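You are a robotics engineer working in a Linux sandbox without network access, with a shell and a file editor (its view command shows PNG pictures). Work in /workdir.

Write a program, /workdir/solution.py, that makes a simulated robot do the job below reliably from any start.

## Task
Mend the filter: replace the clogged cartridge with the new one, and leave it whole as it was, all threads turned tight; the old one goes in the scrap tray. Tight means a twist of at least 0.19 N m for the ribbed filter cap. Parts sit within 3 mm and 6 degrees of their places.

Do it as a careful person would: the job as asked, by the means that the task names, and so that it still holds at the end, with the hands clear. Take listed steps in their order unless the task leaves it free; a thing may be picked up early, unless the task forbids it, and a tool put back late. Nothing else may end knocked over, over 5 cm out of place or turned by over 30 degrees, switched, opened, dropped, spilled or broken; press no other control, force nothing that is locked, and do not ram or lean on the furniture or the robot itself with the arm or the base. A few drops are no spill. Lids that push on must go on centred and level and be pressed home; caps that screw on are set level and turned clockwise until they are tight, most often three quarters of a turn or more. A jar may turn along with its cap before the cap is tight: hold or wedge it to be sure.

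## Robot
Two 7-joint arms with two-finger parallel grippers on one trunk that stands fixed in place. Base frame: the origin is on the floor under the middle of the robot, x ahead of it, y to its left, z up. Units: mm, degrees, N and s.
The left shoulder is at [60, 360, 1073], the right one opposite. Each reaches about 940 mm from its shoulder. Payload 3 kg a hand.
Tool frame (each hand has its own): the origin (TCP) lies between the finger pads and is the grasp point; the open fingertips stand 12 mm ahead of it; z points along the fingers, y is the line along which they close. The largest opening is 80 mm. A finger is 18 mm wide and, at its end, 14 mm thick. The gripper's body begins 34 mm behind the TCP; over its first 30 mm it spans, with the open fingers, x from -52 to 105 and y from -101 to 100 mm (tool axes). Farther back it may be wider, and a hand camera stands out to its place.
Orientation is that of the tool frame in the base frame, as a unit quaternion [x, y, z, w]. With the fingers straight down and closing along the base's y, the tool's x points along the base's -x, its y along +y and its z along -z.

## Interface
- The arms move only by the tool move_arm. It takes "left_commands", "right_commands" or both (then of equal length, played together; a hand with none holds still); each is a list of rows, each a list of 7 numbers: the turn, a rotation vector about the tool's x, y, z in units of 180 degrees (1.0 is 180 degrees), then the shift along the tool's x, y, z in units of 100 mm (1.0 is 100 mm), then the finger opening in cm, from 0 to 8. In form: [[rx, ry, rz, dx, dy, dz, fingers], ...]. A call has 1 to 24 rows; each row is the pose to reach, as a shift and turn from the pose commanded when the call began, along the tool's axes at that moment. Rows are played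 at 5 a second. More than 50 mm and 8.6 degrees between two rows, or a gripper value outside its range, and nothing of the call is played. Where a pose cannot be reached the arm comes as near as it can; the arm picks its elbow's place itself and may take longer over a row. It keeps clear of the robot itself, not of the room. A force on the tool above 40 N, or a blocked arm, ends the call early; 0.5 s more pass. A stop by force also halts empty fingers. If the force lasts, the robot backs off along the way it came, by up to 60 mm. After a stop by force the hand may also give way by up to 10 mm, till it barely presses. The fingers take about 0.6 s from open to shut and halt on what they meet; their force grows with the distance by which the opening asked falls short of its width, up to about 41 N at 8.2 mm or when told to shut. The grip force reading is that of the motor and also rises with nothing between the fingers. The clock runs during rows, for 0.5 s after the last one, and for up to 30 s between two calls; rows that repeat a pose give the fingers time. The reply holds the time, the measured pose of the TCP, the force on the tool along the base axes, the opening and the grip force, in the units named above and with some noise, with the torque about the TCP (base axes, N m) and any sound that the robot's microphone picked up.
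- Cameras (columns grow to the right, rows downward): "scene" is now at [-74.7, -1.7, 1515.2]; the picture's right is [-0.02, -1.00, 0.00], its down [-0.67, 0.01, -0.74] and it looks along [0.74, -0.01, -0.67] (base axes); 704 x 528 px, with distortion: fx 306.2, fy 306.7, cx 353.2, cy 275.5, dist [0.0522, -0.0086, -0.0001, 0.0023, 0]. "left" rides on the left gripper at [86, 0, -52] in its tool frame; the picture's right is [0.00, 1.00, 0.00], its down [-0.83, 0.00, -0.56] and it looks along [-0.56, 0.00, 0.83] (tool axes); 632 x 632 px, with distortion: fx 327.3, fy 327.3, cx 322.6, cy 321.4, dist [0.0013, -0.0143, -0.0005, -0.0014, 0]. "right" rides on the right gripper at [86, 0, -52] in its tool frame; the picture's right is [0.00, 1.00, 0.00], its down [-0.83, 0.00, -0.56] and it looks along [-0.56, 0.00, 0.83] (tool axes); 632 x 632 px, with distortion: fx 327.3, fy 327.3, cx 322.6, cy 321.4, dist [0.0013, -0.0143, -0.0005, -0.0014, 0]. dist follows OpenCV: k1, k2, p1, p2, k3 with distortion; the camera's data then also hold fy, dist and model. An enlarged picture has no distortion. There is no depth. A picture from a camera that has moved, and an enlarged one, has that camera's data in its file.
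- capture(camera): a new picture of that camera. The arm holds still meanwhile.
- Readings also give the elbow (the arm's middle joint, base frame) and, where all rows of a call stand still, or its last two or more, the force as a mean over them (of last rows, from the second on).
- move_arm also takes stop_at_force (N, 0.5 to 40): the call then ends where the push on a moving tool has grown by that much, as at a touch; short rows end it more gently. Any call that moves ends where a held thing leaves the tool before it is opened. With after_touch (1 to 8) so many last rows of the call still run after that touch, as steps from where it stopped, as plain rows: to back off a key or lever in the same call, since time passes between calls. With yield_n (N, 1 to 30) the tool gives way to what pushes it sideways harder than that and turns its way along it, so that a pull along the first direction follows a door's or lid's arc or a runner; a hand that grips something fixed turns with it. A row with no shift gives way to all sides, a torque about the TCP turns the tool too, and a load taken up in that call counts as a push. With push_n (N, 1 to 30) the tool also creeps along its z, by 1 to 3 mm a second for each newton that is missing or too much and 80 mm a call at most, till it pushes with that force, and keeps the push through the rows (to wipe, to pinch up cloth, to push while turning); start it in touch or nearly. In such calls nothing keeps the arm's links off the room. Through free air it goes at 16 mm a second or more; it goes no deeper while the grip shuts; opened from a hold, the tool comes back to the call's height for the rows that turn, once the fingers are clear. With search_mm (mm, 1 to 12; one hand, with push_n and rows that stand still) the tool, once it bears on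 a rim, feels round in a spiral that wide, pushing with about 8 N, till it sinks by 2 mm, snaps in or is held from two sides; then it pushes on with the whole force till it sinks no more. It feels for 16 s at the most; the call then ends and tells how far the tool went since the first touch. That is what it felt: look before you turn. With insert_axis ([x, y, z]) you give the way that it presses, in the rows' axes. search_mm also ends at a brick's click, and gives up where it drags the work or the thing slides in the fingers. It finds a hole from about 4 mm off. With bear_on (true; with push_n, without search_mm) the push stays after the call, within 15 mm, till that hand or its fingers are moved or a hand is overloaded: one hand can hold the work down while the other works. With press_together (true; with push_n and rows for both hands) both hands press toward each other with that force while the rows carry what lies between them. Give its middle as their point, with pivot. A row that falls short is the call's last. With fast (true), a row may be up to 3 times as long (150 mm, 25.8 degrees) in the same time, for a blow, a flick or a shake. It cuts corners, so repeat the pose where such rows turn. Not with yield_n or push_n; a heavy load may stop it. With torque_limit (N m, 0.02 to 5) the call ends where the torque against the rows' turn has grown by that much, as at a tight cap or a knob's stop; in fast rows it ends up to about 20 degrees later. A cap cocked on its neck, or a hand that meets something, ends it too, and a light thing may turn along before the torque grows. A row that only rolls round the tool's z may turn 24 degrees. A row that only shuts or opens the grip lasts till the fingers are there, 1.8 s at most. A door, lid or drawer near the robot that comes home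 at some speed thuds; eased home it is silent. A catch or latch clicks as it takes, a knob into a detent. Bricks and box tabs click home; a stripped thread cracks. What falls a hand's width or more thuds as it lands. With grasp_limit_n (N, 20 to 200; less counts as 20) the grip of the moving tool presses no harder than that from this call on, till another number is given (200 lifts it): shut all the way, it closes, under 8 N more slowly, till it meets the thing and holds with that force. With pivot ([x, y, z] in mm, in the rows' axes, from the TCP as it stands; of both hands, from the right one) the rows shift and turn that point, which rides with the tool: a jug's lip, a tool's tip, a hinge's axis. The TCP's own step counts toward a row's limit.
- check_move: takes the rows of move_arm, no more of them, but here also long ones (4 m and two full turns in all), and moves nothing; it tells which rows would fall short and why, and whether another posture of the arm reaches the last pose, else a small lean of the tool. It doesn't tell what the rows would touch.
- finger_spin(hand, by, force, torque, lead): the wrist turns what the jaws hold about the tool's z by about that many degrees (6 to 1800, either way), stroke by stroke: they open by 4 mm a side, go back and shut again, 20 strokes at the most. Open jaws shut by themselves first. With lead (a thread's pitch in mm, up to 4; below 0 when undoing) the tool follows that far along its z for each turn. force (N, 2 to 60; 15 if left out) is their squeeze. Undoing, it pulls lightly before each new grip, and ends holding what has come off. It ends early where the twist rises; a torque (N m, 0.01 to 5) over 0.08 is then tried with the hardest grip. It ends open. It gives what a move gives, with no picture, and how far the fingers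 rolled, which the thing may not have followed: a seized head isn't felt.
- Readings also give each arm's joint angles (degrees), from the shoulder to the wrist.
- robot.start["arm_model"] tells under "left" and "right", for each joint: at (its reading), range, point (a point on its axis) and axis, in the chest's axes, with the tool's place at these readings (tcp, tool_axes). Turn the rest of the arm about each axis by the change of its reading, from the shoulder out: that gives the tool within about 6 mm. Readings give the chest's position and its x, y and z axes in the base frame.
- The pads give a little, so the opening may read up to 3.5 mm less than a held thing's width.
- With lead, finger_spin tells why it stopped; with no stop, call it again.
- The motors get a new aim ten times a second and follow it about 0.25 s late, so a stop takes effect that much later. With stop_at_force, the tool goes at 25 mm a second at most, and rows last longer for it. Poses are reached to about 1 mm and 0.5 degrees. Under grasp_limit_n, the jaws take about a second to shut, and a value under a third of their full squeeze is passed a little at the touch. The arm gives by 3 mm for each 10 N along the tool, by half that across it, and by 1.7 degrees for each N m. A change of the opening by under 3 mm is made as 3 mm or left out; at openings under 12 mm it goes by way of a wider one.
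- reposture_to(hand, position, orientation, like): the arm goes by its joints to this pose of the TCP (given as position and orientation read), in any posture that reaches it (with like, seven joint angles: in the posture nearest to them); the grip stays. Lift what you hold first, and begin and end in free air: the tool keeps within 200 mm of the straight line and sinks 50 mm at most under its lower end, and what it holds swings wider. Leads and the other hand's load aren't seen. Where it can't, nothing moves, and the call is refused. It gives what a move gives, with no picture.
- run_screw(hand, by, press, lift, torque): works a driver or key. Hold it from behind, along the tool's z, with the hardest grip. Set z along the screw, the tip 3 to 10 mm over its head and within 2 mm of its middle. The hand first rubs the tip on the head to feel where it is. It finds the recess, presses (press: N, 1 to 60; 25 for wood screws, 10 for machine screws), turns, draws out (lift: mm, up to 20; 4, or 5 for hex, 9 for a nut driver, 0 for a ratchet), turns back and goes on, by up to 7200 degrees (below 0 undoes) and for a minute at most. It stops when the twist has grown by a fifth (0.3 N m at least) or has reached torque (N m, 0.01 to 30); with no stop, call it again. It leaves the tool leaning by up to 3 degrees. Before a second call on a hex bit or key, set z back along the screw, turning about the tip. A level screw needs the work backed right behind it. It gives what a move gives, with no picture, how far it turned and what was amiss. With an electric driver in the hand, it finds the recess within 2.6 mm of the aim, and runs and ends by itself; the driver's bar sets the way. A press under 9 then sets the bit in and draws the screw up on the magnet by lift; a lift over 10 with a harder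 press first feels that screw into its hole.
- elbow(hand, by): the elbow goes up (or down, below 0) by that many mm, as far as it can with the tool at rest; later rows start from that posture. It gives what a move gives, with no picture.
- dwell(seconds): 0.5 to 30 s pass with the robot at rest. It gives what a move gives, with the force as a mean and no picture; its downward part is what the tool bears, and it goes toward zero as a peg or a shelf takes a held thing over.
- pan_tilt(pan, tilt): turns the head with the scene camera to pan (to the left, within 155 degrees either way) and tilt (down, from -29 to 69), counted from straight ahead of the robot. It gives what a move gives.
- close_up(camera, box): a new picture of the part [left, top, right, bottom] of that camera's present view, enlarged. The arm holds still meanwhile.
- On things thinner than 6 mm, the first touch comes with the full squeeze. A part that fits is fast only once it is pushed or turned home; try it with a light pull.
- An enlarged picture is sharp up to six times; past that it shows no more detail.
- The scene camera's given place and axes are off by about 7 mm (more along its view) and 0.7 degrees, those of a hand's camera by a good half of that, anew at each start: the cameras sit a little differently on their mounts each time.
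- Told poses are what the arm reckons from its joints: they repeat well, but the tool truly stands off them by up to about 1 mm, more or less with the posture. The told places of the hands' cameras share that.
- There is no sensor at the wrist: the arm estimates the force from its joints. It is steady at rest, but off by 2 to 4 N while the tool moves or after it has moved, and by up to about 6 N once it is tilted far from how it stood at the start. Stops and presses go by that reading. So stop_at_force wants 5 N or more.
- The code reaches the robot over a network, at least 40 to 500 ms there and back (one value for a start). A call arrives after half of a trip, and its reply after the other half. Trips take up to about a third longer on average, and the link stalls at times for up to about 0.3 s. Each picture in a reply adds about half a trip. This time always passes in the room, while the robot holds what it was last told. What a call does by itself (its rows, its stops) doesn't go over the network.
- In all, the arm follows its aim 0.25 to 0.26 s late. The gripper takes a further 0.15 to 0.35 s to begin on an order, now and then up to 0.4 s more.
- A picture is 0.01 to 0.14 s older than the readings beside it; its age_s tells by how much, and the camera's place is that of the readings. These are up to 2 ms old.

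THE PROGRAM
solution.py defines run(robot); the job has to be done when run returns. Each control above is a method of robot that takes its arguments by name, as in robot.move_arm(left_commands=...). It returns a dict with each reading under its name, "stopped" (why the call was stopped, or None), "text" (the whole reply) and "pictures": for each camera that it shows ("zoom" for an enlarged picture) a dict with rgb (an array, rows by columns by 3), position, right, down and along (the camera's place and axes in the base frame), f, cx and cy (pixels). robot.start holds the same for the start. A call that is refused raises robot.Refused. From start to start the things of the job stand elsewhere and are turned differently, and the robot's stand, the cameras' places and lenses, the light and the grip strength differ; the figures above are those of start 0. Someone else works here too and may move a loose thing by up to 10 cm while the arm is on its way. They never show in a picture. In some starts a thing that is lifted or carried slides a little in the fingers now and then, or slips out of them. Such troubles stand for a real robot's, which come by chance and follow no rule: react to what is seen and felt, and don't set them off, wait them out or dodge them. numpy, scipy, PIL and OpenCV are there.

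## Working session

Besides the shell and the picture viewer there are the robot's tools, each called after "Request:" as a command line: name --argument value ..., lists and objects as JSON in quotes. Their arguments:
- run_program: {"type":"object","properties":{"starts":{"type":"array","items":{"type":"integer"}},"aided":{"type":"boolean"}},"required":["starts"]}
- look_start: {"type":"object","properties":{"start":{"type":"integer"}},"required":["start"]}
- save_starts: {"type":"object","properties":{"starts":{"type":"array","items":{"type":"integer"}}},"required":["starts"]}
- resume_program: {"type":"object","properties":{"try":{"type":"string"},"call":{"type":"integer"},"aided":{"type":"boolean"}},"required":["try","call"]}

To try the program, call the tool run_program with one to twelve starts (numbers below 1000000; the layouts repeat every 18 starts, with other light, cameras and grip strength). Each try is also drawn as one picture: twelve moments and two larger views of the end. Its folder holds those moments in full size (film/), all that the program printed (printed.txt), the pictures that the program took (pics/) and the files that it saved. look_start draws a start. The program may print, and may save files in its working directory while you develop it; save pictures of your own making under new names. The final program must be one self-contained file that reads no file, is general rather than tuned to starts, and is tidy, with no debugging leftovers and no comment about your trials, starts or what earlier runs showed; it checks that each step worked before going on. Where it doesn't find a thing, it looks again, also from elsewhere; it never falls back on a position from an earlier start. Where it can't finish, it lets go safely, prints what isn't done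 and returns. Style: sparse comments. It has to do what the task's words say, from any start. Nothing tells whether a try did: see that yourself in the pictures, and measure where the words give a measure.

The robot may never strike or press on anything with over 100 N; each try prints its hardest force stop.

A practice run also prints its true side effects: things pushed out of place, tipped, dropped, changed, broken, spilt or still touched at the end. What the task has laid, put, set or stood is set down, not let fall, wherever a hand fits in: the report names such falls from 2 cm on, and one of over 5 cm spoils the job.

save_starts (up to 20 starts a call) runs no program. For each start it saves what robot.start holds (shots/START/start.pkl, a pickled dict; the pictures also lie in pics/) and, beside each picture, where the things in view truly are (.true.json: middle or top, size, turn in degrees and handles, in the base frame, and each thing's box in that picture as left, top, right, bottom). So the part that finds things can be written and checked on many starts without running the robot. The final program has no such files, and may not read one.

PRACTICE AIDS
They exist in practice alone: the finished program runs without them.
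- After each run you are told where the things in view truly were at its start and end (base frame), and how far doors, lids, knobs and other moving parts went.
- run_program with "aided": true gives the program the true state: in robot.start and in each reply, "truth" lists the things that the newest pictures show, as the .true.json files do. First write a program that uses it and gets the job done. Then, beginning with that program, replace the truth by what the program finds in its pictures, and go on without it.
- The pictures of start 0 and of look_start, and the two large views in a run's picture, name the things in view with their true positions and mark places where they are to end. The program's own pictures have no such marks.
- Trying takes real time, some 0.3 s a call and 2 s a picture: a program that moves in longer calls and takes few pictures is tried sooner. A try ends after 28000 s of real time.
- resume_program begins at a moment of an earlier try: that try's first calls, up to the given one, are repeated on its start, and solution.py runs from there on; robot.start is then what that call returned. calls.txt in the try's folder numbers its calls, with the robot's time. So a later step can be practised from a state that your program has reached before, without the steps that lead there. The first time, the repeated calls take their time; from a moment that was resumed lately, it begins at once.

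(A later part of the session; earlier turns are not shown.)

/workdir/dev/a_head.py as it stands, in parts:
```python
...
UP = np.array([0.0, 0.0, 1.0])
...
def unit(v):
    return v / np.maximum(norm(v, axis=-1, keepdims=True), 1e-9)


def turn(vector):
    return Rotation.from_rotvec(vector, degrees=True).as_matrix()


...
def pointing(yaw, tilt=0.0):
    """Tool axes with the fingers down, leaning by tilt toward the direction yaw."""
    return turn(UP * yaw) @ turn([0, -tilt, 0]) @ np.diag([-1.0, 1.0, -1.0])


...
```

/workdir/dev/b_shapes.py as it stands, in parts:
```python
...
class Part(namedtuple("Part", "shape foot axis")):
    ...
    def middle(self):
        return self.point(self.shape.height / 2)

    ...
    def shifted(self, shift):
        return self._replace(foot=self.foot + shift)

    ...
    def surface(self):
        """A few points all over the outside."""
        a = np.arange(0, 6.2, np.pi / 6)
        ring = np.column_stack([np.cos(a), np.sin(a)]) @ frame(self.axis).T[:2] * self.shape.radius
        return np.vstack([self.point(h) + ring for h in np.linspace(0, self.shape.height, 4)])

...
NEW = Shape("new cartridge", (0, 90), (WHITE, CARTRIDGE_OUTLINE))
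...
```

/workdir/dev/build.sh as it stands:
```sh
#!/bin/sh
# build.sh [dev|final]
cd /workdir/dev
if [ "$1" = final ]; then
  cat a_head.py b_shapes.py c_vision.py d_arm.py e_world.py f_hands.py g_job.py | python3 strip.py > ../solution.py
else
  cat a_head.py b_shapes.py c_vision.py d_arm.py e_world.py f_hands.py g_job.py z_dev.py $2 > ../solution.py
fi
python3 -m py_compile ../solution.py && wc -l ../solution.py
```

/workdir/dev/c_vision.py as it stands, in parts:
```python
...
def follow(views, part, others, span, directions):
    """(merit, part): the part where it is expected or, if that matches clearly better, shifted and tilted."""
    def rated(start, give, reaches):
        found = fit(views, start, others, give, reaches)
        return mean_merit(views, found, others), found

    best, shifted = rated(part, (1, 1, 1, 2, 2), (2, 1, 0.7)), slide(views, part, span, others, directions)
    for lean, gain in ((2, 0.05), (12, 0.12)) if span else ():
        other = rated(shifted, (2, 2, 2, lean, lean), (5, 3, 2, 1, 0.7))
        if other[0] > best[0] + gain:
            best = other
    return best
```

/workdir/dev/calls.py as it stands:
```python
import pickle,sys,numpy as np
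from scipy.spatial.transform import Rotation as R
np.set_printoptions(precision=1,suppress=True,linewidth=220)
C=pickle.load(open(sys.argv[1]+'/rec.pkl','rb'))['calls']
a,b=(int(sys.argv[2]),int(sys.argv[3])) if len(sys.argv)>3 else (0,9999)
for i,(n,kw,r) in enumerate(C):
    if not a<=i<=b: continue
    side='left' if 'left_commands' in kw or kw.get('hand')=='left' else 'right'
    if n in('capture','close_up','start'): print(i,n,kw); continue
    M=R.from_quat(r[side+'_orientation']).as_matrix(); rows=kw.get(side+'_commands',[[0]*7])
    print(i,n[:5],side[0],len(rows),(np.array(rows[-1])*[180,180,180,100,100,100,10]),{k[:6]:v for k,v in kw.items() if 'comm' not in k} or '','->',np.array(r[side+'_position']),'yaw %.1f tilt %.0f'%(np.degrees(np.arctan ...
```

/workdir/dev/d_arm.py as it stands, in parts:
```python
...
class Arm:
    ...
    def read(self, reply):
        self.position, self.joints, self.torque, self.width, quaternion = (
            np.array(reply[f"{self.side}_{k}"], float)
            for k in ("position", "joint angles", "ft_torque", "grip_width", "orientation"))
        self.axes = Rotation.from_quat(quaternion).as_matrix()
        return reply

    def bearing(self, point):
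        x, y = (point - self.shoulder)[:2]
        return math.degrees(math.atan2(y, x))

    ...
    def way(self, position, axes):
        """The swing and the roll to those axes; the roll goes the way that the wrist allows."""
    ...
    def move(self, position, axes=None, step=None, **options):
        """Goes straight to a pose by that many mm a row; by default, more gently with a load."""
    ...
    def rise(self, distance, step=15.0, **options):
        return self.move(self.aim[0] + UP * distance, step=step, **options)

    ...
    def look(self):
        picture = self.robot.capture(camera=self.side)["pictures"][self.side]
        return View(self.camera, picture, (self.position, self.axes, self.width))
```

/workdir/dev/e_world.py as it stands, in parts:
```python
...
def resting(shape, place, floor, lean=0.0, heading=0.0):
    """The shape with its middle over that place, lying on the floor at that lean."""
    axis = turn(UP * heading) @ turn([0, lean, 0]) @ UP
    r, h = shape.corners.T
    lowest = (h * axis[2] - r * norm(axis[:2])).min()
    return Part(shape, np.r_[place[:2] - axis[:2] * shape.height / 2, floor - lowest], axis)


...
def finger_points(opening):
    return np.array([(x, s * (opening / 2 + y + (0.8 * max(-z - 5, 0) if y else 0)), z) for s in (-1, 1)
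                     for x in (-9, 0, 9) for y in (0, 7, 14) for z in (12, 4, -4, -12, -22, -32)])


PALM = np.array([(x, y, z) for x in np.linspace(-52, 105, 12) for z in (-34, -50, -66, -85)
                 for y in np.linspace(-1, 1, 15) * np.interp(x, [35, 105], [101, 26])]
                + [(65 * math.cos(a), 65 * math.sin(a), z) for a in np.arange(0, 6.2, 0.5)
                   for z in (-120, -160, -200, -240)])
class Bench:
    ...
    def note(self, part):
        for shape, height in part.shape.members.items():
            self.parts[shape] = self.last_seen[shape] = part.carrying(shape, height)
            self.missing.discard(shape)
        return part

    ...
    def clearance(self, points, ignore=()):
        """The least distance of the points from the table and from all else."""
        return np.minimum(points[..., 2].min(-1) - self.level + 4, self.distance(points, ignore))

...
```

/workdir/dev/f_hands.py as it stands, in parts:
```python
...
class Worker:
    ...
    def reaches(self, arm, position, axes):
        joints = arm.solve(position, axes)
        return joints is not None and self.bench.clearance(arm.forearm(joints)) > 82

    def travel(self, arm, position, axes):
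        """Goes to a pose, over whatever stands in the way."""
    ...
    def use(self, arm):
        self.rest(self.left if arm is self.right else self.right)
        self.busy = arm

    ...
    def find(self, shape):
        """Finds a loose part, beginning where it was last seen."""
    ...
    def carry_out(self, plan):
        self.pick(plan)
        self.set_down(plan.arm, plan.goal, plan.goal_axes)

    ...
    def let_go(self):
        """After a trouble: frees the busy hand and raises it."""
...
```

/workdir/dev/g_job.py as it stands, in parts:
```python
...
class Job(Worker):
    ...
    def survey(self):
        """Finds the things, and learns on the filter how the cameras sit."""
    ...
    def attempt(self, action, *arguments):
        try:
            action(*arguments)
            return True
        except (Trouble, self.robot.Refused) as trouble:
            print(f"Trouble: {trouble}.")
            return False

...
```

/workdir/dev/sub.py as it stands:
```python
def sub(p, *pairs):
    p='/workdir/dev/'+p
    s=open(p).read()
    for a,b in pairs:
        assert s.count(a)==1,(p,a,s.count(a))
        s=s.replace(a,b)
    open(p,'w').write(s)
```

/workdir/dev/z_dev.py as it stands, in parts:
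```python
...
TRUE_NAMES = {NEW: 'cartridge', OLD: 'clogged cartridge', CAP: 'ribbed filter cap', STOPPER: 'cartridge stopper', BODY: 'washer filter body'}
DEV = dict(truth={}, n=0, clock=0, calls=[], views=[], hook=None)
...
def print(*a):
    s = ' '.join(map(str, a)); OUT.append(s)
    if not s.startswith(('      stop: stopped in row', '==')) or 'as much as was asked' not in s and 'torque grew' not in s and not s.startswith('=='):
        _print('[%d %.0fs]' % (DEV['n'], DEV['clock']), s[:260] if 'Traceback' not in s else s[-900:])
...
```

Request:
run_program --starts '[300,301,302,303,304,305,306,307,308,309,310,311]'

```text
start 300: the program ran to its end; ended at 564 s after 265 calls; force stops 0; side effects: none; picture: runs/023_start300/film.png
truly, at the start (base frame, mm): washer filter body middle [689.0, -165.0, 802.0], turned -15.0 degrees; cartridge middle [515.0, -397.0, 794.0], turned -129.0 degrees; ribbed filter cap middle [689.0, -165.0, 882.0], turned -15.0 degrees; clogged cartridge middle [689.0, -165.0, 837.0], turned -15.0 degrees; scrap tray top [620.0, 210.0, 744.0], turned -90.0 degrees; scrap tray middle [620.0, 210.0, 757.0], turned -90.0 degrees
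truly, at the end (base frame, mm): washer filter body middle [689.0, -166.0, 802.0], turned -15.0 degrees; cartridge middle [688.0, -165.0, 837.0], turned -108.0 degrees; ribbed filter cap middle [689.0, -166.0, 882.0], turned -10.0 degrees; clogged cartridge middle [621.0, 217.0, 798.0], turned 9.0 degrees; scrap tray top [620.0, 210.0, 744.0], turned -90.0 degrees; scrap tray middle [620.0, 210.0, 757.0], turned -90.0 degrees
The filter is mended.

start 301: the program ran to its end; ended at 656 s after 293 calls; force stops 0; side effects: none; picture: runs/023_start301/film.png
truly, at the start (base frame, mm): washer filter body middle [686.0, 8.0, 802.0], turned -77.0 degrees; cartridge middle [647.0, -194.0, 794.0], turned -155.0 degrees; ribbed filter cap middle [686.0, 8.0, 882.0], turned -77.0 degrees; clogged cartridge middle [686.0, 8.0, 837.0], turned -77.0 degrees; scrap tray top [620.0, 310.0, 744.0], turned -90.0 degrees; scrap tray middle [620.0, 310.0, 757.0], turned -90.0 degrees
truly, at the end (base frame, mm): washer filter body middle [686.0, 7.0, 802.0], turned -77.0 degrees; cartridge middle [686.0, 8.0, 837.0], turned -135.0 degrees; ribbed filter cap middle [686.0, 7.0, 882.0], turned -105.0 degrees; clogged cartridge middle [618.0, 315.0, 798.0], turned -43.0 degrees; scrap tray top [620.0, 310.0, 744.0], turned -90.0 degrees; scrap tray middle [620.0, 310.0, 757.0], turned -90.0 degrees
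Trouble: the old cartridge slipped out of the fingers.
The filter is mended.

start 302: the program ran to its end; ended at 589 s after 260 calls; force stops 0; side effects: none; picture: runs/023_start302/film.png
truly, at the start (base frame, mm): washer filter body middle [655.0, 52.0, 802.0], turned -103.0 degrees; cartridge middle [605.0, -134.0, 794.0], turned -36.0 degrees; ribbed filter cap middle [655.0, 52.0, 882.0], turned -103.0 degrees; clogged cartridge middle [655.0, 52.0, 837.0], turned -103.0 degrees; scrap tray top [670.0, 310.0, 744.0], turned -90.0 degrees; scrap tray middle [670.0, 310.0, 757.0], turned -90.0 degrees
truly, at the end (base frame, mm): washer filter body middle [655.0, 52.0, 802.0], turned -103.0 degrees; cartridge middle [655.0, 52.0, 837.0], turned -27.0 degrees; ribbed filter cap middle [655.0, 52.0, 882.0], turned -72.0 degrees; clogged cartridge middle [674.0, 312.0, 798.0], turned -77.0 degrees; scrap tray top [670.0, 310.0, 744.0], turned -90.0 degrees; scrap tray middle [670.0, 310.0, 757.0], turned -90.0 degrees
The filter is mended.

start 303: the program ran to its end; ended at 545 s after 259 calls; force stops 0; side effects: none; picture: runs/023_start303/film.png
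truly, at the start (base frame, mm): washer filter body middle [638.0, -130.0, 802.0], turned -72.0 degrees; cartridge middle [505.0, -172.0, 794.0], turned -9.0 degrees; ribbed filter cap middle [638.0, -130.0, 882.0], turned -72.0 degrees; clogged cartridge middle [638.0, -130.0, 837.0], turned -72.0 degrees; scrap tray top [620.0, 210.0, 744.0], turned -90.0 degrees; scrap tray middle [620.0, 210.0, 757.0], turned -90.0 degrees
truly, at the end (base frame, mm): washer filter body middle [638.0, -130.0, 802.0], turned -72.0 degrees; cartridge middle [637.0, -130.0, 837.0], turned -16.0 degrees; ribbed filter cap middle [638.0, -130.0, 882.0], turned -83.0 degrees; clogged cartridge middle [623.0, 212.0, 798.0], turned -41.0 degrees; scrap tray top [620.0, 210.0, 744.0], turned -90.0 degrees; scrap tray middle [620.0, 210.0, 757.0], turned -90.0 degrees
The filter is mended.

start 304: the program ran to its end; ended at 680 s after 304 calls; force stops 0; side effects: none; picture: runs/023_start304/film.png
truly, at the start (base frame, mm): washer filter body middle [790.0, -137.0, 802.0], turned -141.0 degrees; cartridge middle [633.0, -98.0, 794.0], turned -146.0 degrees; ribbed filter cap middle [790.0, -137.0, 882.0], turned -141.0 degrees; clogged cartridge middle [790.0, -137.0, 837.0], turned -141.0 degrees; scrap tray top [720.0, 210.0, 744.0], turned -90.0 degrees; scrap tray middle [720.0, 210.0, 757.0], turned -90.0 degrees
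truly, at the end (base frame, mm): washer filter body middle [790.0, -137.0, 802.0], turned -141.0 degrees; cartridge middle [789.0, -137.0, 837.0], turned -164.0 degrees; ribbed filter cap middle [790.0, -137.0, 882.0], turned -149.0 degrees; clogged cartridge middle [716.0, 218.0, 798.0], turned -123.0 degrees; scrap tray top [720.0, 210.0, 744.0], turned -90.0 degrees
Trouble: the old cartridge slipped out of the fingers.
Trouble: the cap has moved.
The filter is mended.

start 305: the program ran to its end; ended at 559 s after 272 calls; force stops 0; side effects: none; picture: runs/023_start305/film.png
truly, at the start (base frame, mm): washer filter body middle [711.0, 54.0, 802.0], turned -82.0 degrees; cartridge middle [665.0, -172.0, 794.0], turned -38.0 degrees; ribbed filter cap middle [711.0, 54.0, 882.0], turned -82.0 degrees; clogged cartridge middle [711.0, 54.0, 837.0], turned -82.0 degrees; scrap tray top [720.0, 360.0, 744.0], turned -90.0 degrees; scrap tray middle [720.0, 360.0, 757.0], turned -90.0 degrees
truly, at the end (base frame, mm): washer filter body middle [711.0, 54.0, 802.0], turned -82.0 degrees; cartridge middle [711.0, 54.0, 837.0], turned -22.0 degrees; ribbed filter cap middle [711.0, 54.0, 882.0], turned 83.0 degrees; clogged cartridge middle [719.0, 366.0, 798.0], turned -62.0 degrees; scrap tray top [720.0, 360.0, 744.0], turned -90.0 degrees
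The filter is mended.

start 306: the program ran to its end; ended at 636 s after 263 calls; force stops 0; side effects: none; picture: runs/023_start306/film.png
truly, at the start (base frame, mm): washer filter body middle [741.0, -124.0, 802.0], turned -112.0 degrees; cartridge middle [674.0, -344.0, 794.0], turned -13.0 degrees; ribbed filter cap middle [741.0, -124.0, 882.0], turned -112.0 degrees; clogged cartridge middle [741.0, -124.0, 837.0], turned -112.0 degrees; scrap tray top [670.0, 260.0, 744.0], turned -90.0 degrees; scrap tray middle [670.0, 260.0, 757.0], turned -90.0 degrees
truly, at the end (base frame, mm): washer filter body middle [741.0, -125.0, 802.0], turned -111.0 degrees; cartridge middle [741.0, -125.0, 837.0], turned 9.0 degrees; ribbed filter cap middle [741.0, -125.0, 882.0], turned 53.0 degrees; clogged cartridge middle [674.0, 267.0, 798.0], turned -90.0 degrees; scrap tray top [670.0, 260.0, 744.0], turned -90.0 degrees
The filter is mended.

start 307: the program ran to its end; ended at 721 s after 270 calls; force stops 0; side effects: none; picture: runs/023_start307/film.png
truly, at the start (base frame, mm): washer filter body middle [578.0, -100.0, 802.0], turned -73.0 degrees; cartridge middle [604.0, -290.0, 794.0], turned -173.0 degrees; ribbed filter cap middle [578.0, -100.0, 882.0], turned -73.0 degrees; clogged cartridge middle [578.0, -100.0, 837.0], turned -73.0 degrees; scrap tray top [620.0, 260.0, 744.0], turned -90.0 degrees; scrap tray middle [620.0, 260.0, 757.0], turned -90.0 degrees
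truly, at the end (base frame, mm): washer filter body middle [578.0, -100.0, 802.0], turned -73.0 degrees; cartridge middle [578.0, -100.0, 837.0], turned -145.0 degrees; ribbed filter cap middle [578.0, -100.0, 882.0], turned -52.0 degrees; clogged cartridge middle [612.0, 264.0, 798.0], turned -42.0 degrees; scrap tray top [620.0, 260.0, 744.0], turned -90.0 degrees; scrap tray middle [620.0, 260.0, 757.0], turned -90.0 degrees
The filter is mended.

start 308: the program ran to its end; ended at 570 s after 261 calls; force stops 0; side effects: none; picture: runs/023_start308/film.png
truly, at the start (base frame, mm): washer filter body middle [676.0, -34.0, 802.0], turned -95.0 degrees; cartridge middle [772.0, -208.0, 794.0], turned 131.0 degrees; ribbed filter cap middle [676.0, -34.0, 882.0], turned -95.0 degrees; clogged cartridge middle [676.0, -34.0, 837.0], turned -95.0 degrees; scrap tray top [720.0, 210.0, 744.0], turned -90.0 degrees; scrap tray middle [720.0, 210.0, 757.0], turned -90.0 degrees
truly, at the end (base frame, mm): washer filter body middle [676.0, -34.0, 802.0], turned -95.0 degrees; cartridge middle [676.0, -34.0, 837.0], turned 146.0 degrees; ribbed filter cap middle [676.0, -34.0, 882.0], turned -110.0 degrees; clogged cartridge middle [715.0, 218.0, 798.0], turned -71.0 degrees; scrap tray top [720.0, 210.0, 744.0], turned -90.0 degrees
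The filter is mended.

start 309: the program ran to its end; ended at 594 s after 264 calls; force stops 0; side effects: none; picture: runs/023_start309/film.png
truly, at the start (base frame, mm): washer filter body middle [759.0, -148.0, 802.0], turned -152.0 degrees; cartridge middle [719.0, -304.0, 794.0], turned 58.0 degrees; ribbed filter cap middle [759.0, -148.0, 882.0], turned -152.0 degrees; clogged cartridge middle [759.0, -148.0, 837.0], turned -152.0 degrees; scrap tray top [720.0, 260.0, 744.0], turned -90.0 degrees; scrap tray middle [720.0, 260.0, 757.0], turned -90.0 degrees
truly, at the end (base frame, mm): washer filter body middle [759.0, -148.0, 802.0], turned -153.0 degrees; cartridge middle [760.0, -149.0, 837.0], turned 73.0 degrees; ribbed filter cap middle [759.0, -148.0, 882.0], turned -89.0 degrees; clogged cartridge middle [721.0, 275.0, 798.0], turned -115.0 degrees; scrap tray top [720.0, 260.0, 744.0], turned -90.0 degrees
The filter is mended.

start 310: the program ran to its end; ended at 573 s after 266 calls; force stops 0; side effects: none; picture: runs/023_start310/film.png
truly, at the start (base frame, mm): washer filter body middle [751.0, 17.0, 802.0], turned -137.0 degrees; cartridge middle [592.0, -7.0, 794.0], turned -3.0 degrees; ribbed filter cap middle [751.0, 17.0, 882.0], turned -137.0 degrees; clogged cartridge middle [751.0, 17.0, 837.0], turned -137.0 degrees; scrap tray top [720.0, 310.0, 744.0], turned -90.0 degrees; scrap tray middle [720.0, 310.0, 757.0], turned -90.0 degrees
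truly, at the end (base frame, mm): washer filter body middle [752.0, 17.0, 802.0], turned -137.0 degrees; cartridge middle [752.0, 17.0, 837.0], turned 8.0 degrees; ribbed filter cap middle [752.0, 17.0, 882.0], turned -137.0 degrees; clogged cartridge middle [719.0, 319.0, 798.0], turned -109.0 degrees; scrap tray top [720.0, 310.0, 744.0], turned -90.0 degrees
The filter is mended.

start 311: the program ran to its end; ended at 642 s after 265 calls; force stops 0; side effects: none; picture: runs/023_start311/film.png
truly, at the start (base frame, mm): washer filter body middle [643.0, -162.0, 802.0], turned -126.0 degrees; cartridge middle [483.0, -85.0, 794.0], turned 154.0 degrees; ribbed filter cap middle [643.0, -162.0, 882.0], turned -126.0 degrees; clogged cartridge middle [643.0, -162.0, 837.0], turned -126.0 degrees; scrap tray top [570.0, 210.0, 744.0], turned -90.0 degrees; scrap tray middle [570.0, 210.0, 757.0], turned -90.0 degrees
truly, at the end (base frame, mm): washer filter body middle [643.0, -162.0, 802.0], turned -126.0 degrees; cartridge middle [644.0, -162.0, 837.0], turned 139.0 degrees; ribbed filter cap middle [643.0, -162.0, 882.0], turned -143.0 degrees; clogged cartridge middle [570.0, 212.0, 798.0], turned -98.0 degrees; scrap tray top [570.0, 210.0, 744.0], turned -90.0 degrees; scrap tray middle [570.0, 210.0, 757.0], turned -90.0 degrees
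The filter is mended.
```

View /workdir/runs/023_start301/film.png

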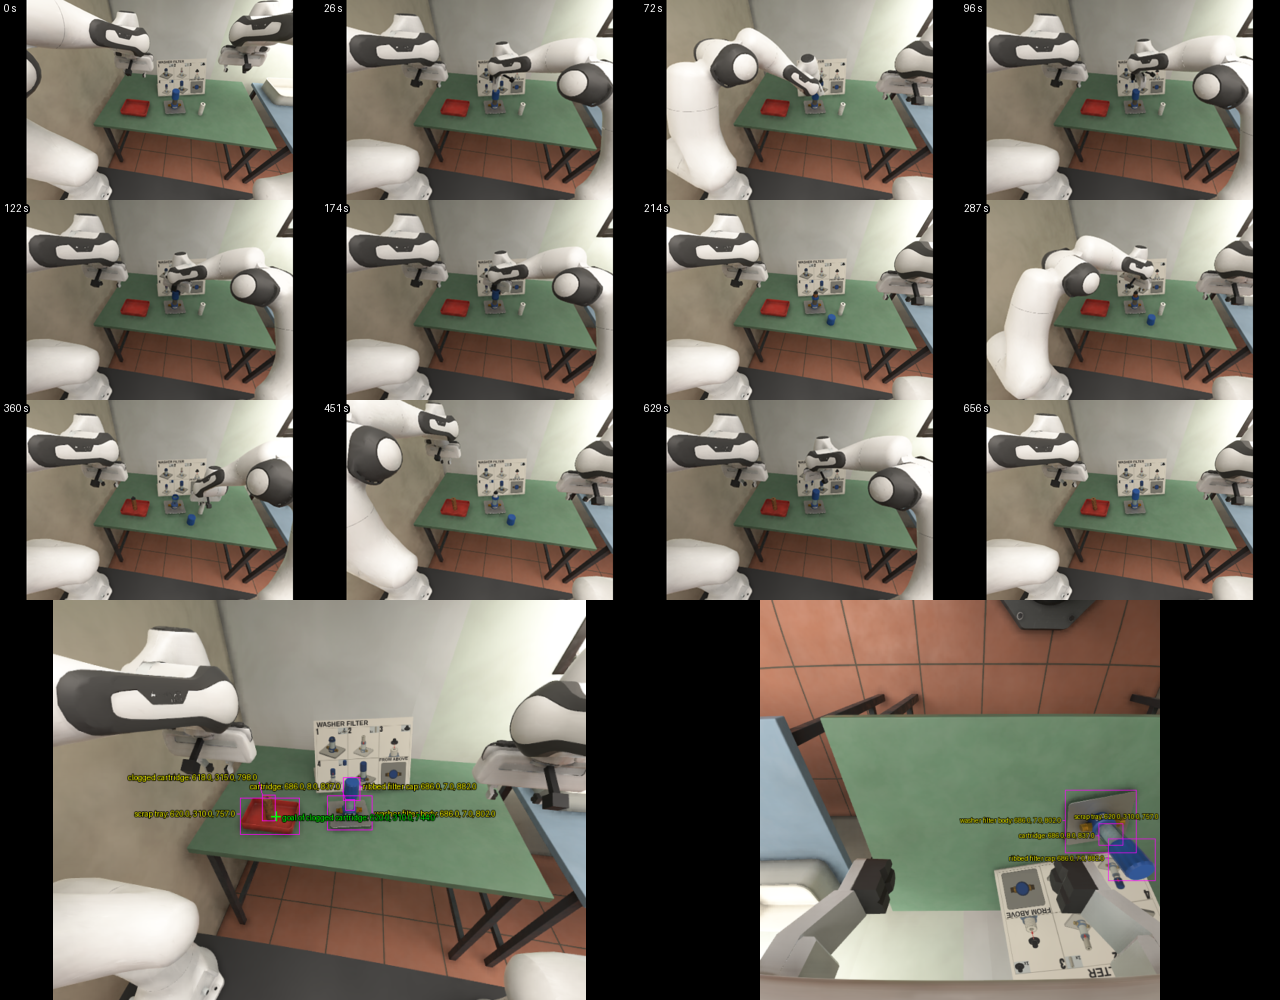

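```bash
cd /workdir; cp solution.py dev/final_v1.txt; ls runs/023_start301; grep -n -i -E "slip|left the|heard|thud" runs/023_start30[14]/calls.txt | head; head -5 runs/023_start301/calls.txt
```

```text
calls.txt
film
film.png
pics
printed.txt
solution.py
1 1.6 s move_arm
2 4.7 s move_arm
3 7.2 s move_arm
4 10.3 s move_arm
5 10.5 s capture
```

```bash
cd /workdir; for s in 301 304; do echo == $s; awk '$2>205 && $2<330' runs/023_start$s/calls.txt | awk '{printf "%s:%s:%s ", $1,$2,substr($4,1,4)}'; echo; ls runs/023_start$s/pics/*.png | xargs -n1 basename | tr '\n' ' '; echo; done; cat dev/mont.py
```

```text
== 301
93:206.0:move 94:209.9:move 95:210.9:repo 96:214.0:move 97:214.2:capt 98:219.8:move 99:221.3:move 100:221.5:capt 101:226.1:move 102:226.2:capt 103:228.8:move 104:229.0:capt 105:232.5:move 106:234.0:move 107:236.7:move 108:238.1:move 109:239.6:move 110:241.1:move 111:242.6:move 112:246.7:move 113:247.9:repo 114:251.0:move 115:256.5:move 116:258.0:move 117:258.2:capt 118:262.8:move 119:262.9:capt 120:267.9:move 121:269.2:repo 122:272.2:move 123:272.4:capt 124:278.1:move 125:279.6:move 126:279.7:capt 127:284.3:move 128:284.4:capt 129:286.9:move 130:288.3:move 131:288.5:capt 132:292.0:move 133:293.5:move 134:296.2:move 135:299.1:move 136:304.6:move 137:306.4:move 138:307.9:move 139:308.1:capt 140:311.1:move 141:311.3:capt 142:313.2:move 143:315.1:move 144:317.4:move 145:318.9:move 146:320.8:move 147:320.9:capt 148:324.2:move 149:325.5:repo 150:328.6:move 
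000_left.png 000_right.png 000_scene.png 006_scene.png 009_right.png 011_right.png 015_right.png 018_right.png 020_right.png 030_left.png 032_left.png 036_left.png 039_left.png 041_left.png 050_scene.png 054_right.png 057_right.png 059_right.png 108_right.png 110_right.png 122_scene.png 125_left.png 128_left.png 130_left.png 145_right.png 147_right.png 152_scene.png 155_left.png 157_left.png 161_left.png 170_left.png 172_left.png 179_left.png 185_right.png 188_right.png 190_right.png 192_right.png 194_right.png 202_right.png 204_right.png 216_left.png 219_left.png 221_left.png 223_left.png 225_left.png 234_left.png 236_left.png 248_right.png 250_right.png 252_right.png 255_right.png 257_right.png 264_right.png 266_right.png 274_right.png 276_right.png 278_right.png 323_right.png 326_right.png 330_scene.png 332_left.png 334_left.png 
== 304
92:205.8:move 93:209.3:move 94:210.5:repo 95:213.6:move 96:213.8:capt 97:219.4:move 98:221.1:move 99:221.2:capt 100:225.9:move 101:226.1:capt 102:228.8:move 103:229.0:capt 104:232.4:move 105:234.3:move 106:237.0:move 107:238.7:move 108:240.1:move 109:241.6:move 110:243.3:move 111:248.8:move 112:250.1:repo 113:253.3:move 114:258.4:move 115:258.5:capt 116:263.1:move 117:263.2:capt 118:267.3:move 119:268.5:repo 120:271.6:move 121:271.7:capt 122:277.4:move 123:279.0:move 124:279.2:capt 125:283.8:move 126:283.9:capt 127:286.8:move 128:288.2:move 129:288.4:capt 130:291.9:move 131:293.8:move 132:296.5:move 133:299.4:move 134:304.9:move 135:307.6:move 136:309.1:move 137:309.3:capt 138:312.3:move 139:312.5:capt 140:314.3:move 141:316.1:move 142:318.7:move 143:320.2:move 144:322.2:move 145:322.4:capt 146:324.1:move 147:327.2:move 148:328.1:repo 
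000_left.png 000_right.png 000_scene.png 008_scene.png 011_right.png 013_right.png 017_right.png 020_right.png 022_right.png 032_left.png 035_left.png 039_left.png 042_left.png 044_left.png 052_scene.png 055_right.png 057_right.png 060_right.png 109_right.png 111_right.png 123_scene.png 126_left.png 129_left.png 131_left.png 145_right.png 147_right.png 152_scene.png 155_left.png 157_left.png 161_left.png 170_left.png 172_left.png 179_left.png 188_right.png 190_right.png 192_right.png 194_right.png 196_right.png 204_right.png 206_right.png 219_left.png 221_left.png 223_left.png 225_left.png 227_left.png 236_left.png 238_left.png 249_right.png 251_right.png 254_right.png 256_right.png 258_right.png 262_right.png 264_right.png 267_right.png 269_right.png 271_right.png 273_right.png 280_right.png 283_right.png 290_right.png 292_right.png 294_right.png 337_right.png 339_right.png 344_scene.png 346_left.png 348_left.png 
import sys
from PIL import Image
def mont(files,out,cols=3,size=None):
    ims=[Image.open(f).convert('RGB') for f in files]
    if size: ims=[im.resize((size,int(im.height*size/im.width))) for im in ims]
    w=max(i.width for i in ims); h=max(i.height for i in ims)
    cols=min(cols,len(ims)); rows=(len(ims)+cols-1)//cols
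    M=Image.new('RGB',(w*cols,h*rows))
    for k,i in enumerate(ims): M.paste(i,(w*(k%cols),h*(k//cols)))
    M.save(out)
if __name__=='__main__':
    mont(sys.argv[3:],'/tmp/m.png',int(sys.argv[1]),int(sys.argv[2]) or None)
```

```bash
cd /workdir/dev; cat > x_push.py <<'EOF'


def true_part(job, arm, shape):
    arm.look()
    n, t = DEV['truth'][TRUE_NAMES[shape]]
    return n, t['centre'], t['size'], t['yaw'], t['tilt']

def push_test(job, arm, part, way, tilt, yaw, roll, step=3, low=6, length=None):
    hull = np.vstack([PALM, finger_points(0)])
    behind = ((part.surface() - part.middle) @ -unit(way)).max() + 24
    axes = pointing(arm.bearing(part.middle) + yaw, tilt) @ turn(UP * roll)
    position = part.middle - unit(way) * behind - 12 * axes[:, 2]
    position[2] = job.bench.level + low - (hull @ axes.T)[:, 2].min()
    print('push', way.round(), tilt, yaw, roll, 'clear', job.bench.clearance(position + hull @ axes.T).round(), job.reaches(arm, position, axes), position.round())
    job.use(arm)
    arm.opening = 1.0
    job.travel(arm, position + UP * 60, axes)
    arm.move(position, step=5, stop_at_force=7)
    s = arm.move(position + way + unit(way) * 12, step=step, stop_at_force=10)
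    print('   stopped', s, arm.position.round(), 'expected', (part.middle + way).round(), DEV['calls'][-1][2][arm.side + '_wrist_force'])
    print('   ', true_part(job, arm, part.shape))
    arm.move(arm.aim[0] - unit(way) * 8)
    arm.rise(100)
    print('   ', true_part(job, arm, part.shape))
    arm.opening = 80.0
    job.bench.note(part.shifted(way))
    job.unplaced.add(part.shape)
    part = job.find(part.shape).part
    print('   found', part.middle.round(), part.axis.round(2))
    return part

def _run(robot):
    job = Job(robot); job.survey(); b = job.bench
    arm = job.right
    new = job.find(NEW).part
    goals = [resting(NEW, np.array([680., y]), b.level, 90, h) for y in (-330, -380, -280) for h in (90, 270)]
    plan = job.plan(new, goals, False)
    job.carry_out(plan)
    part = job.find(NEW).part
    print('laid', part.middle.round(), part.axis.round(2))
    def across(part): 
        d = unit(np.cross(part.axis, UP)); return d * np.sign(d[0])
    part = push_test(job, arm, part, across(part) * 100, 0, 0, 0)
    part = push_test(job, arm, part, across(part) * 100, 20, 0, 180)
    part = push_test(job, arm, part, across(part) * -80, 30, 0, 180)
    part = push_test(job, arm, part, across(part) * -80, 40, 0, 180)
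    a = part.axis * np.sign(part.axis[1]) * [1, 1, 0]
    part = push_test(job, arm, part, a * 60, 30, 0, 180)
EOF
./build.sh dev x_push.py
```

```text
1560 ../solution.py
```

Request:
run_program --starts '[2]' --aided true

```text
start 2: the program ran to its end; ended at 129 s after 50 calls; force stops 0; side effects: none; picture: runs/024_start2/film.png
truly, at the start (base frame, mm): washer filter body middle [676.0, -34.0, 802.0], turned -95.0 degrees; cartridge middle [772.0, -208.0, 794.0], turned 131.0 degrees; ribbed filter cap middle [676.0, -34.0, 882.0], turned -95.0 degrees; clogged cartridge middle [676.0, -34.0, 837.0], turned -95.0 degrees; scrap tray top [720.0, 210.0, 744.0], turned -90.0 degrees; scrap tray middle [720.0, 210.0, 757.0], turned -90.0 degrees
truly, at the end (base frame, mm): washer filter body middle [676.0, -34.0, 802.0], turned -95.0 degrees; cartridge middle [716.0, -301.0, 757.0], turned 148.0 degrees; ribbed filter cap middle [676.0, -34.0, 882.0], turned -95.0 degrees; clogged cartridge middle [676.0, -34.0, 837.0], turned -95.0 degrees; scrap tray top [720.0, 210.0, 744.0], turned -90.0 degrees; filter leaflet middle [1070.0, -170.0, 873.0], turned -76.0 degrees
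[50 129s]       stop: stopped in row 4 (right hand): the held thing left the tool; the commanded pose is now the measured one
[50 129s] back (most recent call last):
  File "solution.py", line 1507, in run
    _run(Spy(robot))
    ~~~~^^^^^^^^^^^^
  File "solution.py", line 1550, in _run
    job.carry_out(plan)
    ~~~~~~~~~~~~~^^^^^^
  File "solution.py", line 1120, in carry_out
    self.set_down(plan.arm, plan.goal, plan.goal_axes)
    ~~~~~~~~~~~~~^^^^^^^^^^^^^^^^^^^^^^^^^^^^^^^^^^^^^
  File "solution.py", line 1090, in set_down
    self.travel(arm, *pose_for(arm.held, goal.shifted(UP * 125), axes))
    ~~~~~~~~~~~^^^^^^^^^^^^^^^^^^^^^^^^^^^^^^^^^^^^^^^^^^^^^^^^^^^^^^^^
  File "solution.py", line 827, in travel
    arm.move(end, axes)
    ~~~~~~~~^^^^^^^^^^^
  File "solution.py", line 502, in move
    stopped = self.play(steps + steps[-1:] * 2, **options)
  File "solution.py", line 469, in play
    raise Trouble(f"the {name} slipped out of the fingers")
<run_path>.Trouble: the new cartridge slipped out of the fingers

[50 129s] cpu 6 clock 128.7 MB 397
```

```bash
cd /workdir; tail -12 runs/024_start2/log.txt | head -3; grep -v "^ *File\|^    " runs/024_start2/log.txt | tail -12; python3 dev/calls.py runs/024_start2 42 51 x; ls runs/024_start2/film runs/024_start2/pics/*.png | tr '\n' ' '; grep -h "slipped" runs/0[12]*/printed.txt -l | tr '\n' ' '
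```

```text
    self.travel(arm, *pose_for(arm.held, goal.shifted(UP * 125), axes))
    ~~~~~~~~~~~^^^^^^^^^^^^^^^^^^^^^^^^^^^^^^^^^^^^^^^^^^^^^^^^^^^^^^^^
  File "solution.py", line 827, in travel
 23   60s first   filter+ [673. -31. 804.] 0* err [-2.7  3.2  2.4] 0* [0.77]
 32   82s study   filter+ [676. -34. 803.] 0* err [-0.4  0.3  1.5] 0* [0.72 0.75 0.75 0.69 0.71]
 38   96s cameras [-0.96  1.68  1.78 -0.3  -0.18  0.29  1.23 -0.77 -1.05  0.1   0.06  0.46  0.97 -0.09 -0.04]
 38   96s new     new car [ 776. -208.  794.] 0* err [4.2 0.4 0.2] 0* 0.78
 40  103s first   new car [ 772. -207.  795.] 0* err [-0.2  0.6  0.6] 0* [0.8]
 42  108s study   new car [ 772. -208.  795.] 0* err [-0.1  0.   1.4] 0* [0.8 0.8]
 44  113s there   new car [ 772. -207.  796.] 0* err [0.3 0.6 1.6] 0* [0.71 0.42 0.61 0.21]
 46  119s closed  33.0
Traceback (most recent call last):
<run_path>.Trouble: the new cartridge slipped out of the fingers

cpu 6 clock 128.7 MB 397
42 capture {'camera': 'right'}
43 move_ r 13 [ -8.5 -49.5 -18.3   0.1  -0.5  32.9  54.9]  -> [ 771.8 -208.   886. ] yaw 32.1 tilt 50 w 55.0 F [0.2, 1.9, -2.5] Tz -0.34  
44 capture {'camera': 'right'}
45 move_ r 13 [ 0.1  0.   0.1 34.5 -0.  29.  54.9] {'stop_a': 9} -> [ 772.  -207.8  840.6] yaw 31.6 tilt 50 w 55.0 F [-0.5, 1.7, -3.7] Tz -0.22  
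46 move_ r 2 [0. 0. 0. 0. 0. 0. 0.] {'grasp_': 200} -> [ 772.  -207.8  840.6] yaw 31.5 tilt 50 w 33.0 F [-0.3, 2.0, -3.8] Tz -0.24  
47 move_ r 10 [ 0.  -0.   0.  -9.2  0.  -7.7  0. ] {'stop_a': 10} -> [ 771.7 -208.1  852.5] yaw 31.6 tilt 50 w 33.0 F [0.2, 0.7, -3.8] Tz -0.17  
48 move_ r 4 [ -0.   -0.    0.  -13.9   0.  -11.6   0. ]  -> [ 771.9 -208.   870.9] yaw 31.6 tilt 50 w 33.0 F [0.0, 2.9, -3.7] Tz -0.35  
49 move_ r 11 [ -0.   -0.    0.  -84.3   0.2 -70.8   0. ]  -> [ 771.8 -207.7  980.8] yaw 31.6 tilt 50 w 33.0 F [1.5, 0.9, -5.6] Tz -0.23  
50 move_ r 24 [ -5.5  81.4 -64.   76.2 -17.3 -90.8   0. ]  -> [ 758.9 -219.5  980.4] yaw 35.7 tilt 42 w 0.0 F [1.9, 1.6, -1.5] Tz -0.06  stopped in row 4 (right hand):
runs/024_start2/pics/000_left.png runs/024_start2/pics/000_right.png runs/024_start2/pics/000_scene.png runs/024_start2/pics/007_scene.png runs/024_start2/pics/010_right.png runs/024_start2/pics/012_right.png runs/024_start2/pics/016_right.png runs/024_start2/pics/019_right.png runs/024_start2/pics/021_right.png runs/024_start2/pics/031_left.png runs/024_start2/pics/033_left.png runs/024_start2/pics/037_left.png runs/024_start2/pics/040_left.png runs/024_start2/pics/042_left.png runs/024_start2/pics/050_scene.png runs/024_start2/pics/053_right.png runs/024_start2/pics/055_right.png runs/024_start2/pics/058_right.png  runs/024_start2/film: 00_0s.png 01_11s.png 02_12s.png 03_28s.png 04_45s.png 05_59s.png 06_70s.png 07_87s.png 08_97s.png 09_108s.png 10_117s.png 11_129s.png runs/016_start6/printed.txt runs/018_start26/printed.txt runs/018_start30/printed.txt runs/019_start100/printed.txt runs/019_start101/printed.txt runs/019_start102/printed.txt runs/019_start103/printed.txt runs/019_start104/printed.txt runs/019_start105/printed.txt runs/020_start106/printed.txt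 runs/020_start107/printed.txt runs/020_start108/printed.txt runs/020_start109/printed.txt runs/020_start110/printed.txt runs/020_start111/printed.txt runs/020_start112/printed.txt runs/020_start113/printed.txt runs/020_start114/printed.txt runs/020_start116/printed.txt runs/020_start117/printed.txt runs/021_start208/printed.txt runs/022_start108/printed.txt runs/022_start208/printed.txt runs/023_start301/printed.txt runs/023_start304/printed.txt runs/024_start2/printed.txt 
```

View /workdir/runs/024_start2/film.png

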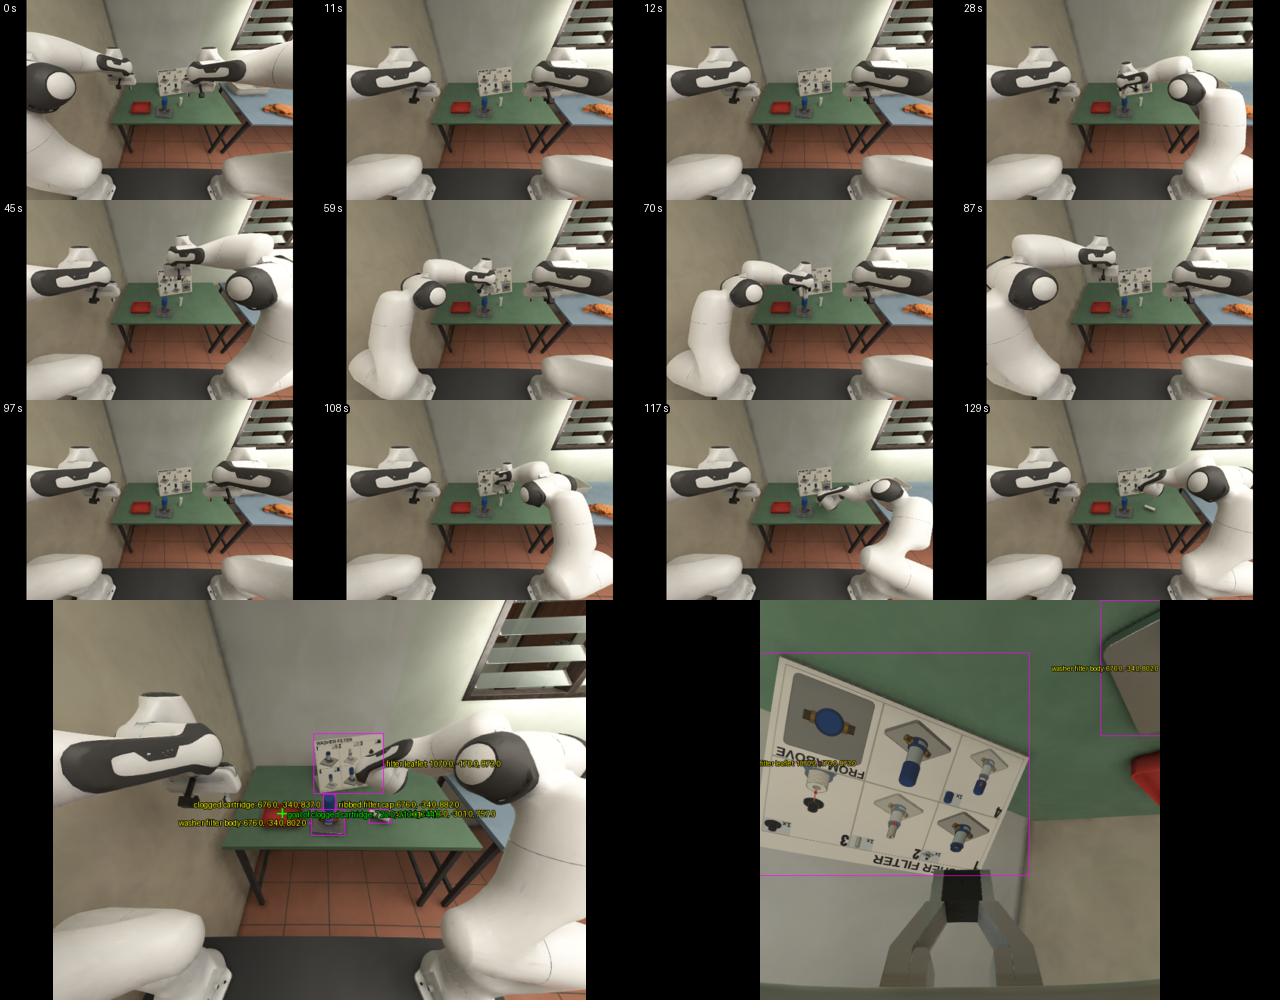

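```bash
cd /workdir/dev; python3 - <<'EOF'
exec(open('sub.py').read())
sub('x_push.py',("""    new = job.find(NEW).part
    goals = [resting(NEW, np.array([680., y]), b.level, 90, h) for y in (-330, -380, -280) for h in (90, 270)]
    plan = job.plan(new, goals, False)
    job.carry_out(plan)
""","""    goals = [resting(NEW, np.array([680., y]), b.level, 90, h) for y in (-330, -380, -280) for h in (90, 270)]
    while not job.attempt(lambda: job.carry_out(job.plan(job.find(NEW).part, goals, False))):
        job.let_go()
"""))
EOF
./build.sh dev x_push.py
```

```text
1559 ../solution.py
```

Request:
run_program --starts '[2]' --aided true

```text
start 2: the program ran to its end; ended at 181 s after 71 calls; force stops 0; side effects: none; picture: runs/025_start2/film.png
truly, at the start (base frame, mm): washer filter body middle [676.0, -34.0, 802.0], turned -95.0 degrees; cartridge middle [772.0, -208.0, 794.0], turned 131.0 degrees; ribbed filter cap middle [676.0, -34.0, 882.0], turned -95.0 degrees; clogged cartridge middle [676.0, -34.0, 837.0], turned -95.0 degrees; scrap tray top [720.0, 210.0, 744.0], turned -90.0 degrees; scrap tray middle [720.0, 210.0, 757.0], turned -90.0 degrees
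truly, at the end (base frame, mm): washer filter body middle [676.0, -34.0, 802.0], turned -95.0 degrees; cartridge middle [791.0, -264.0, 757.0], turned 174.0 degrees; ribbed filter cap middle [676.0, -34.0, 882.0], turned -95.0 degrees; clogged cartridge middle [676.0, -34.0, 837.0], turned -95.0 degrees; scrap tray top [720.0, 210.0, 744.0], turned -90.0 degrees; filter leaflet middle [1070.0, -170.0, 873.0], turned -76.0 degrees
[49 124s]       stop: stopped in row 5 (right hand): the held thing left the tool; the commanded pose is now the measured one
[49 124s] Trouble: the new cartridge slipped out of the fingers.
[67 173s] extra {'right hand out of reach, approached as far as the arm can': 'row 6 (row 6: joint 5, 6 at its end (1 is at the shoulder); short by 3.0 mm and 5.0 degrees)'}
[67 173s] Trouble: the right arm fell short.
[68 174s] extra {'right hand out of reach, approached as far as the arm can': 'row 3 (row 3: joint 5, 6 at its end (1 is at the shoulder); short by 12.0 mm and 1.0 degrees)'}
[68 174s] Trouble: the right arm fell short.
[71 181s] extra {'right hand out of reach, approached as far as the arm can': 'row 5 (row 5: joint 5, 6 at its end (1 is at the shoulder); short by 16.0 mm and 1.0 degrees)'}
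[71 181s] Traceback (most recent call last):
  File "solution.py", line 1507, in run
    _run(Spy(robot))
    ~~~~^^^^^^^^^^^^
  File "solution.py", line 1549, in _run
    job.let_go()
    ~~~~~~~~~~^^
  File "solution.py", line 1155, in let_go
    arm.rise(min(max(bench.level + 220 - arm.position[2], 5), 150))
    ~~~~~~~~^^^^^^^^^^^^^^^^^^^^^^^^^^^^^^^^^^^^^^^^^^^^^^^^^^^^^^^
  File "solution.py", line 509, in rise
    return self.move(self.aim[0] + UP * distance, step=step, **options)
           ~~~~~~~~~^^^^^^^^^^^^^^^^^^^^^^^^^^^^^^^^^^^^^^^^^^^^^^^^^^^
  File "solution.py", line 502, in move
    stopped = self.play(steps + steps[-1:] * 2, **options)
  File "solution.py", line 471, in play
    raise Trouble(f"the {self.side} arm fell short")
<run_path>.Trouble: the right arm fell short

[71 181s] cpu 7 clock 181.0 MB 398
```

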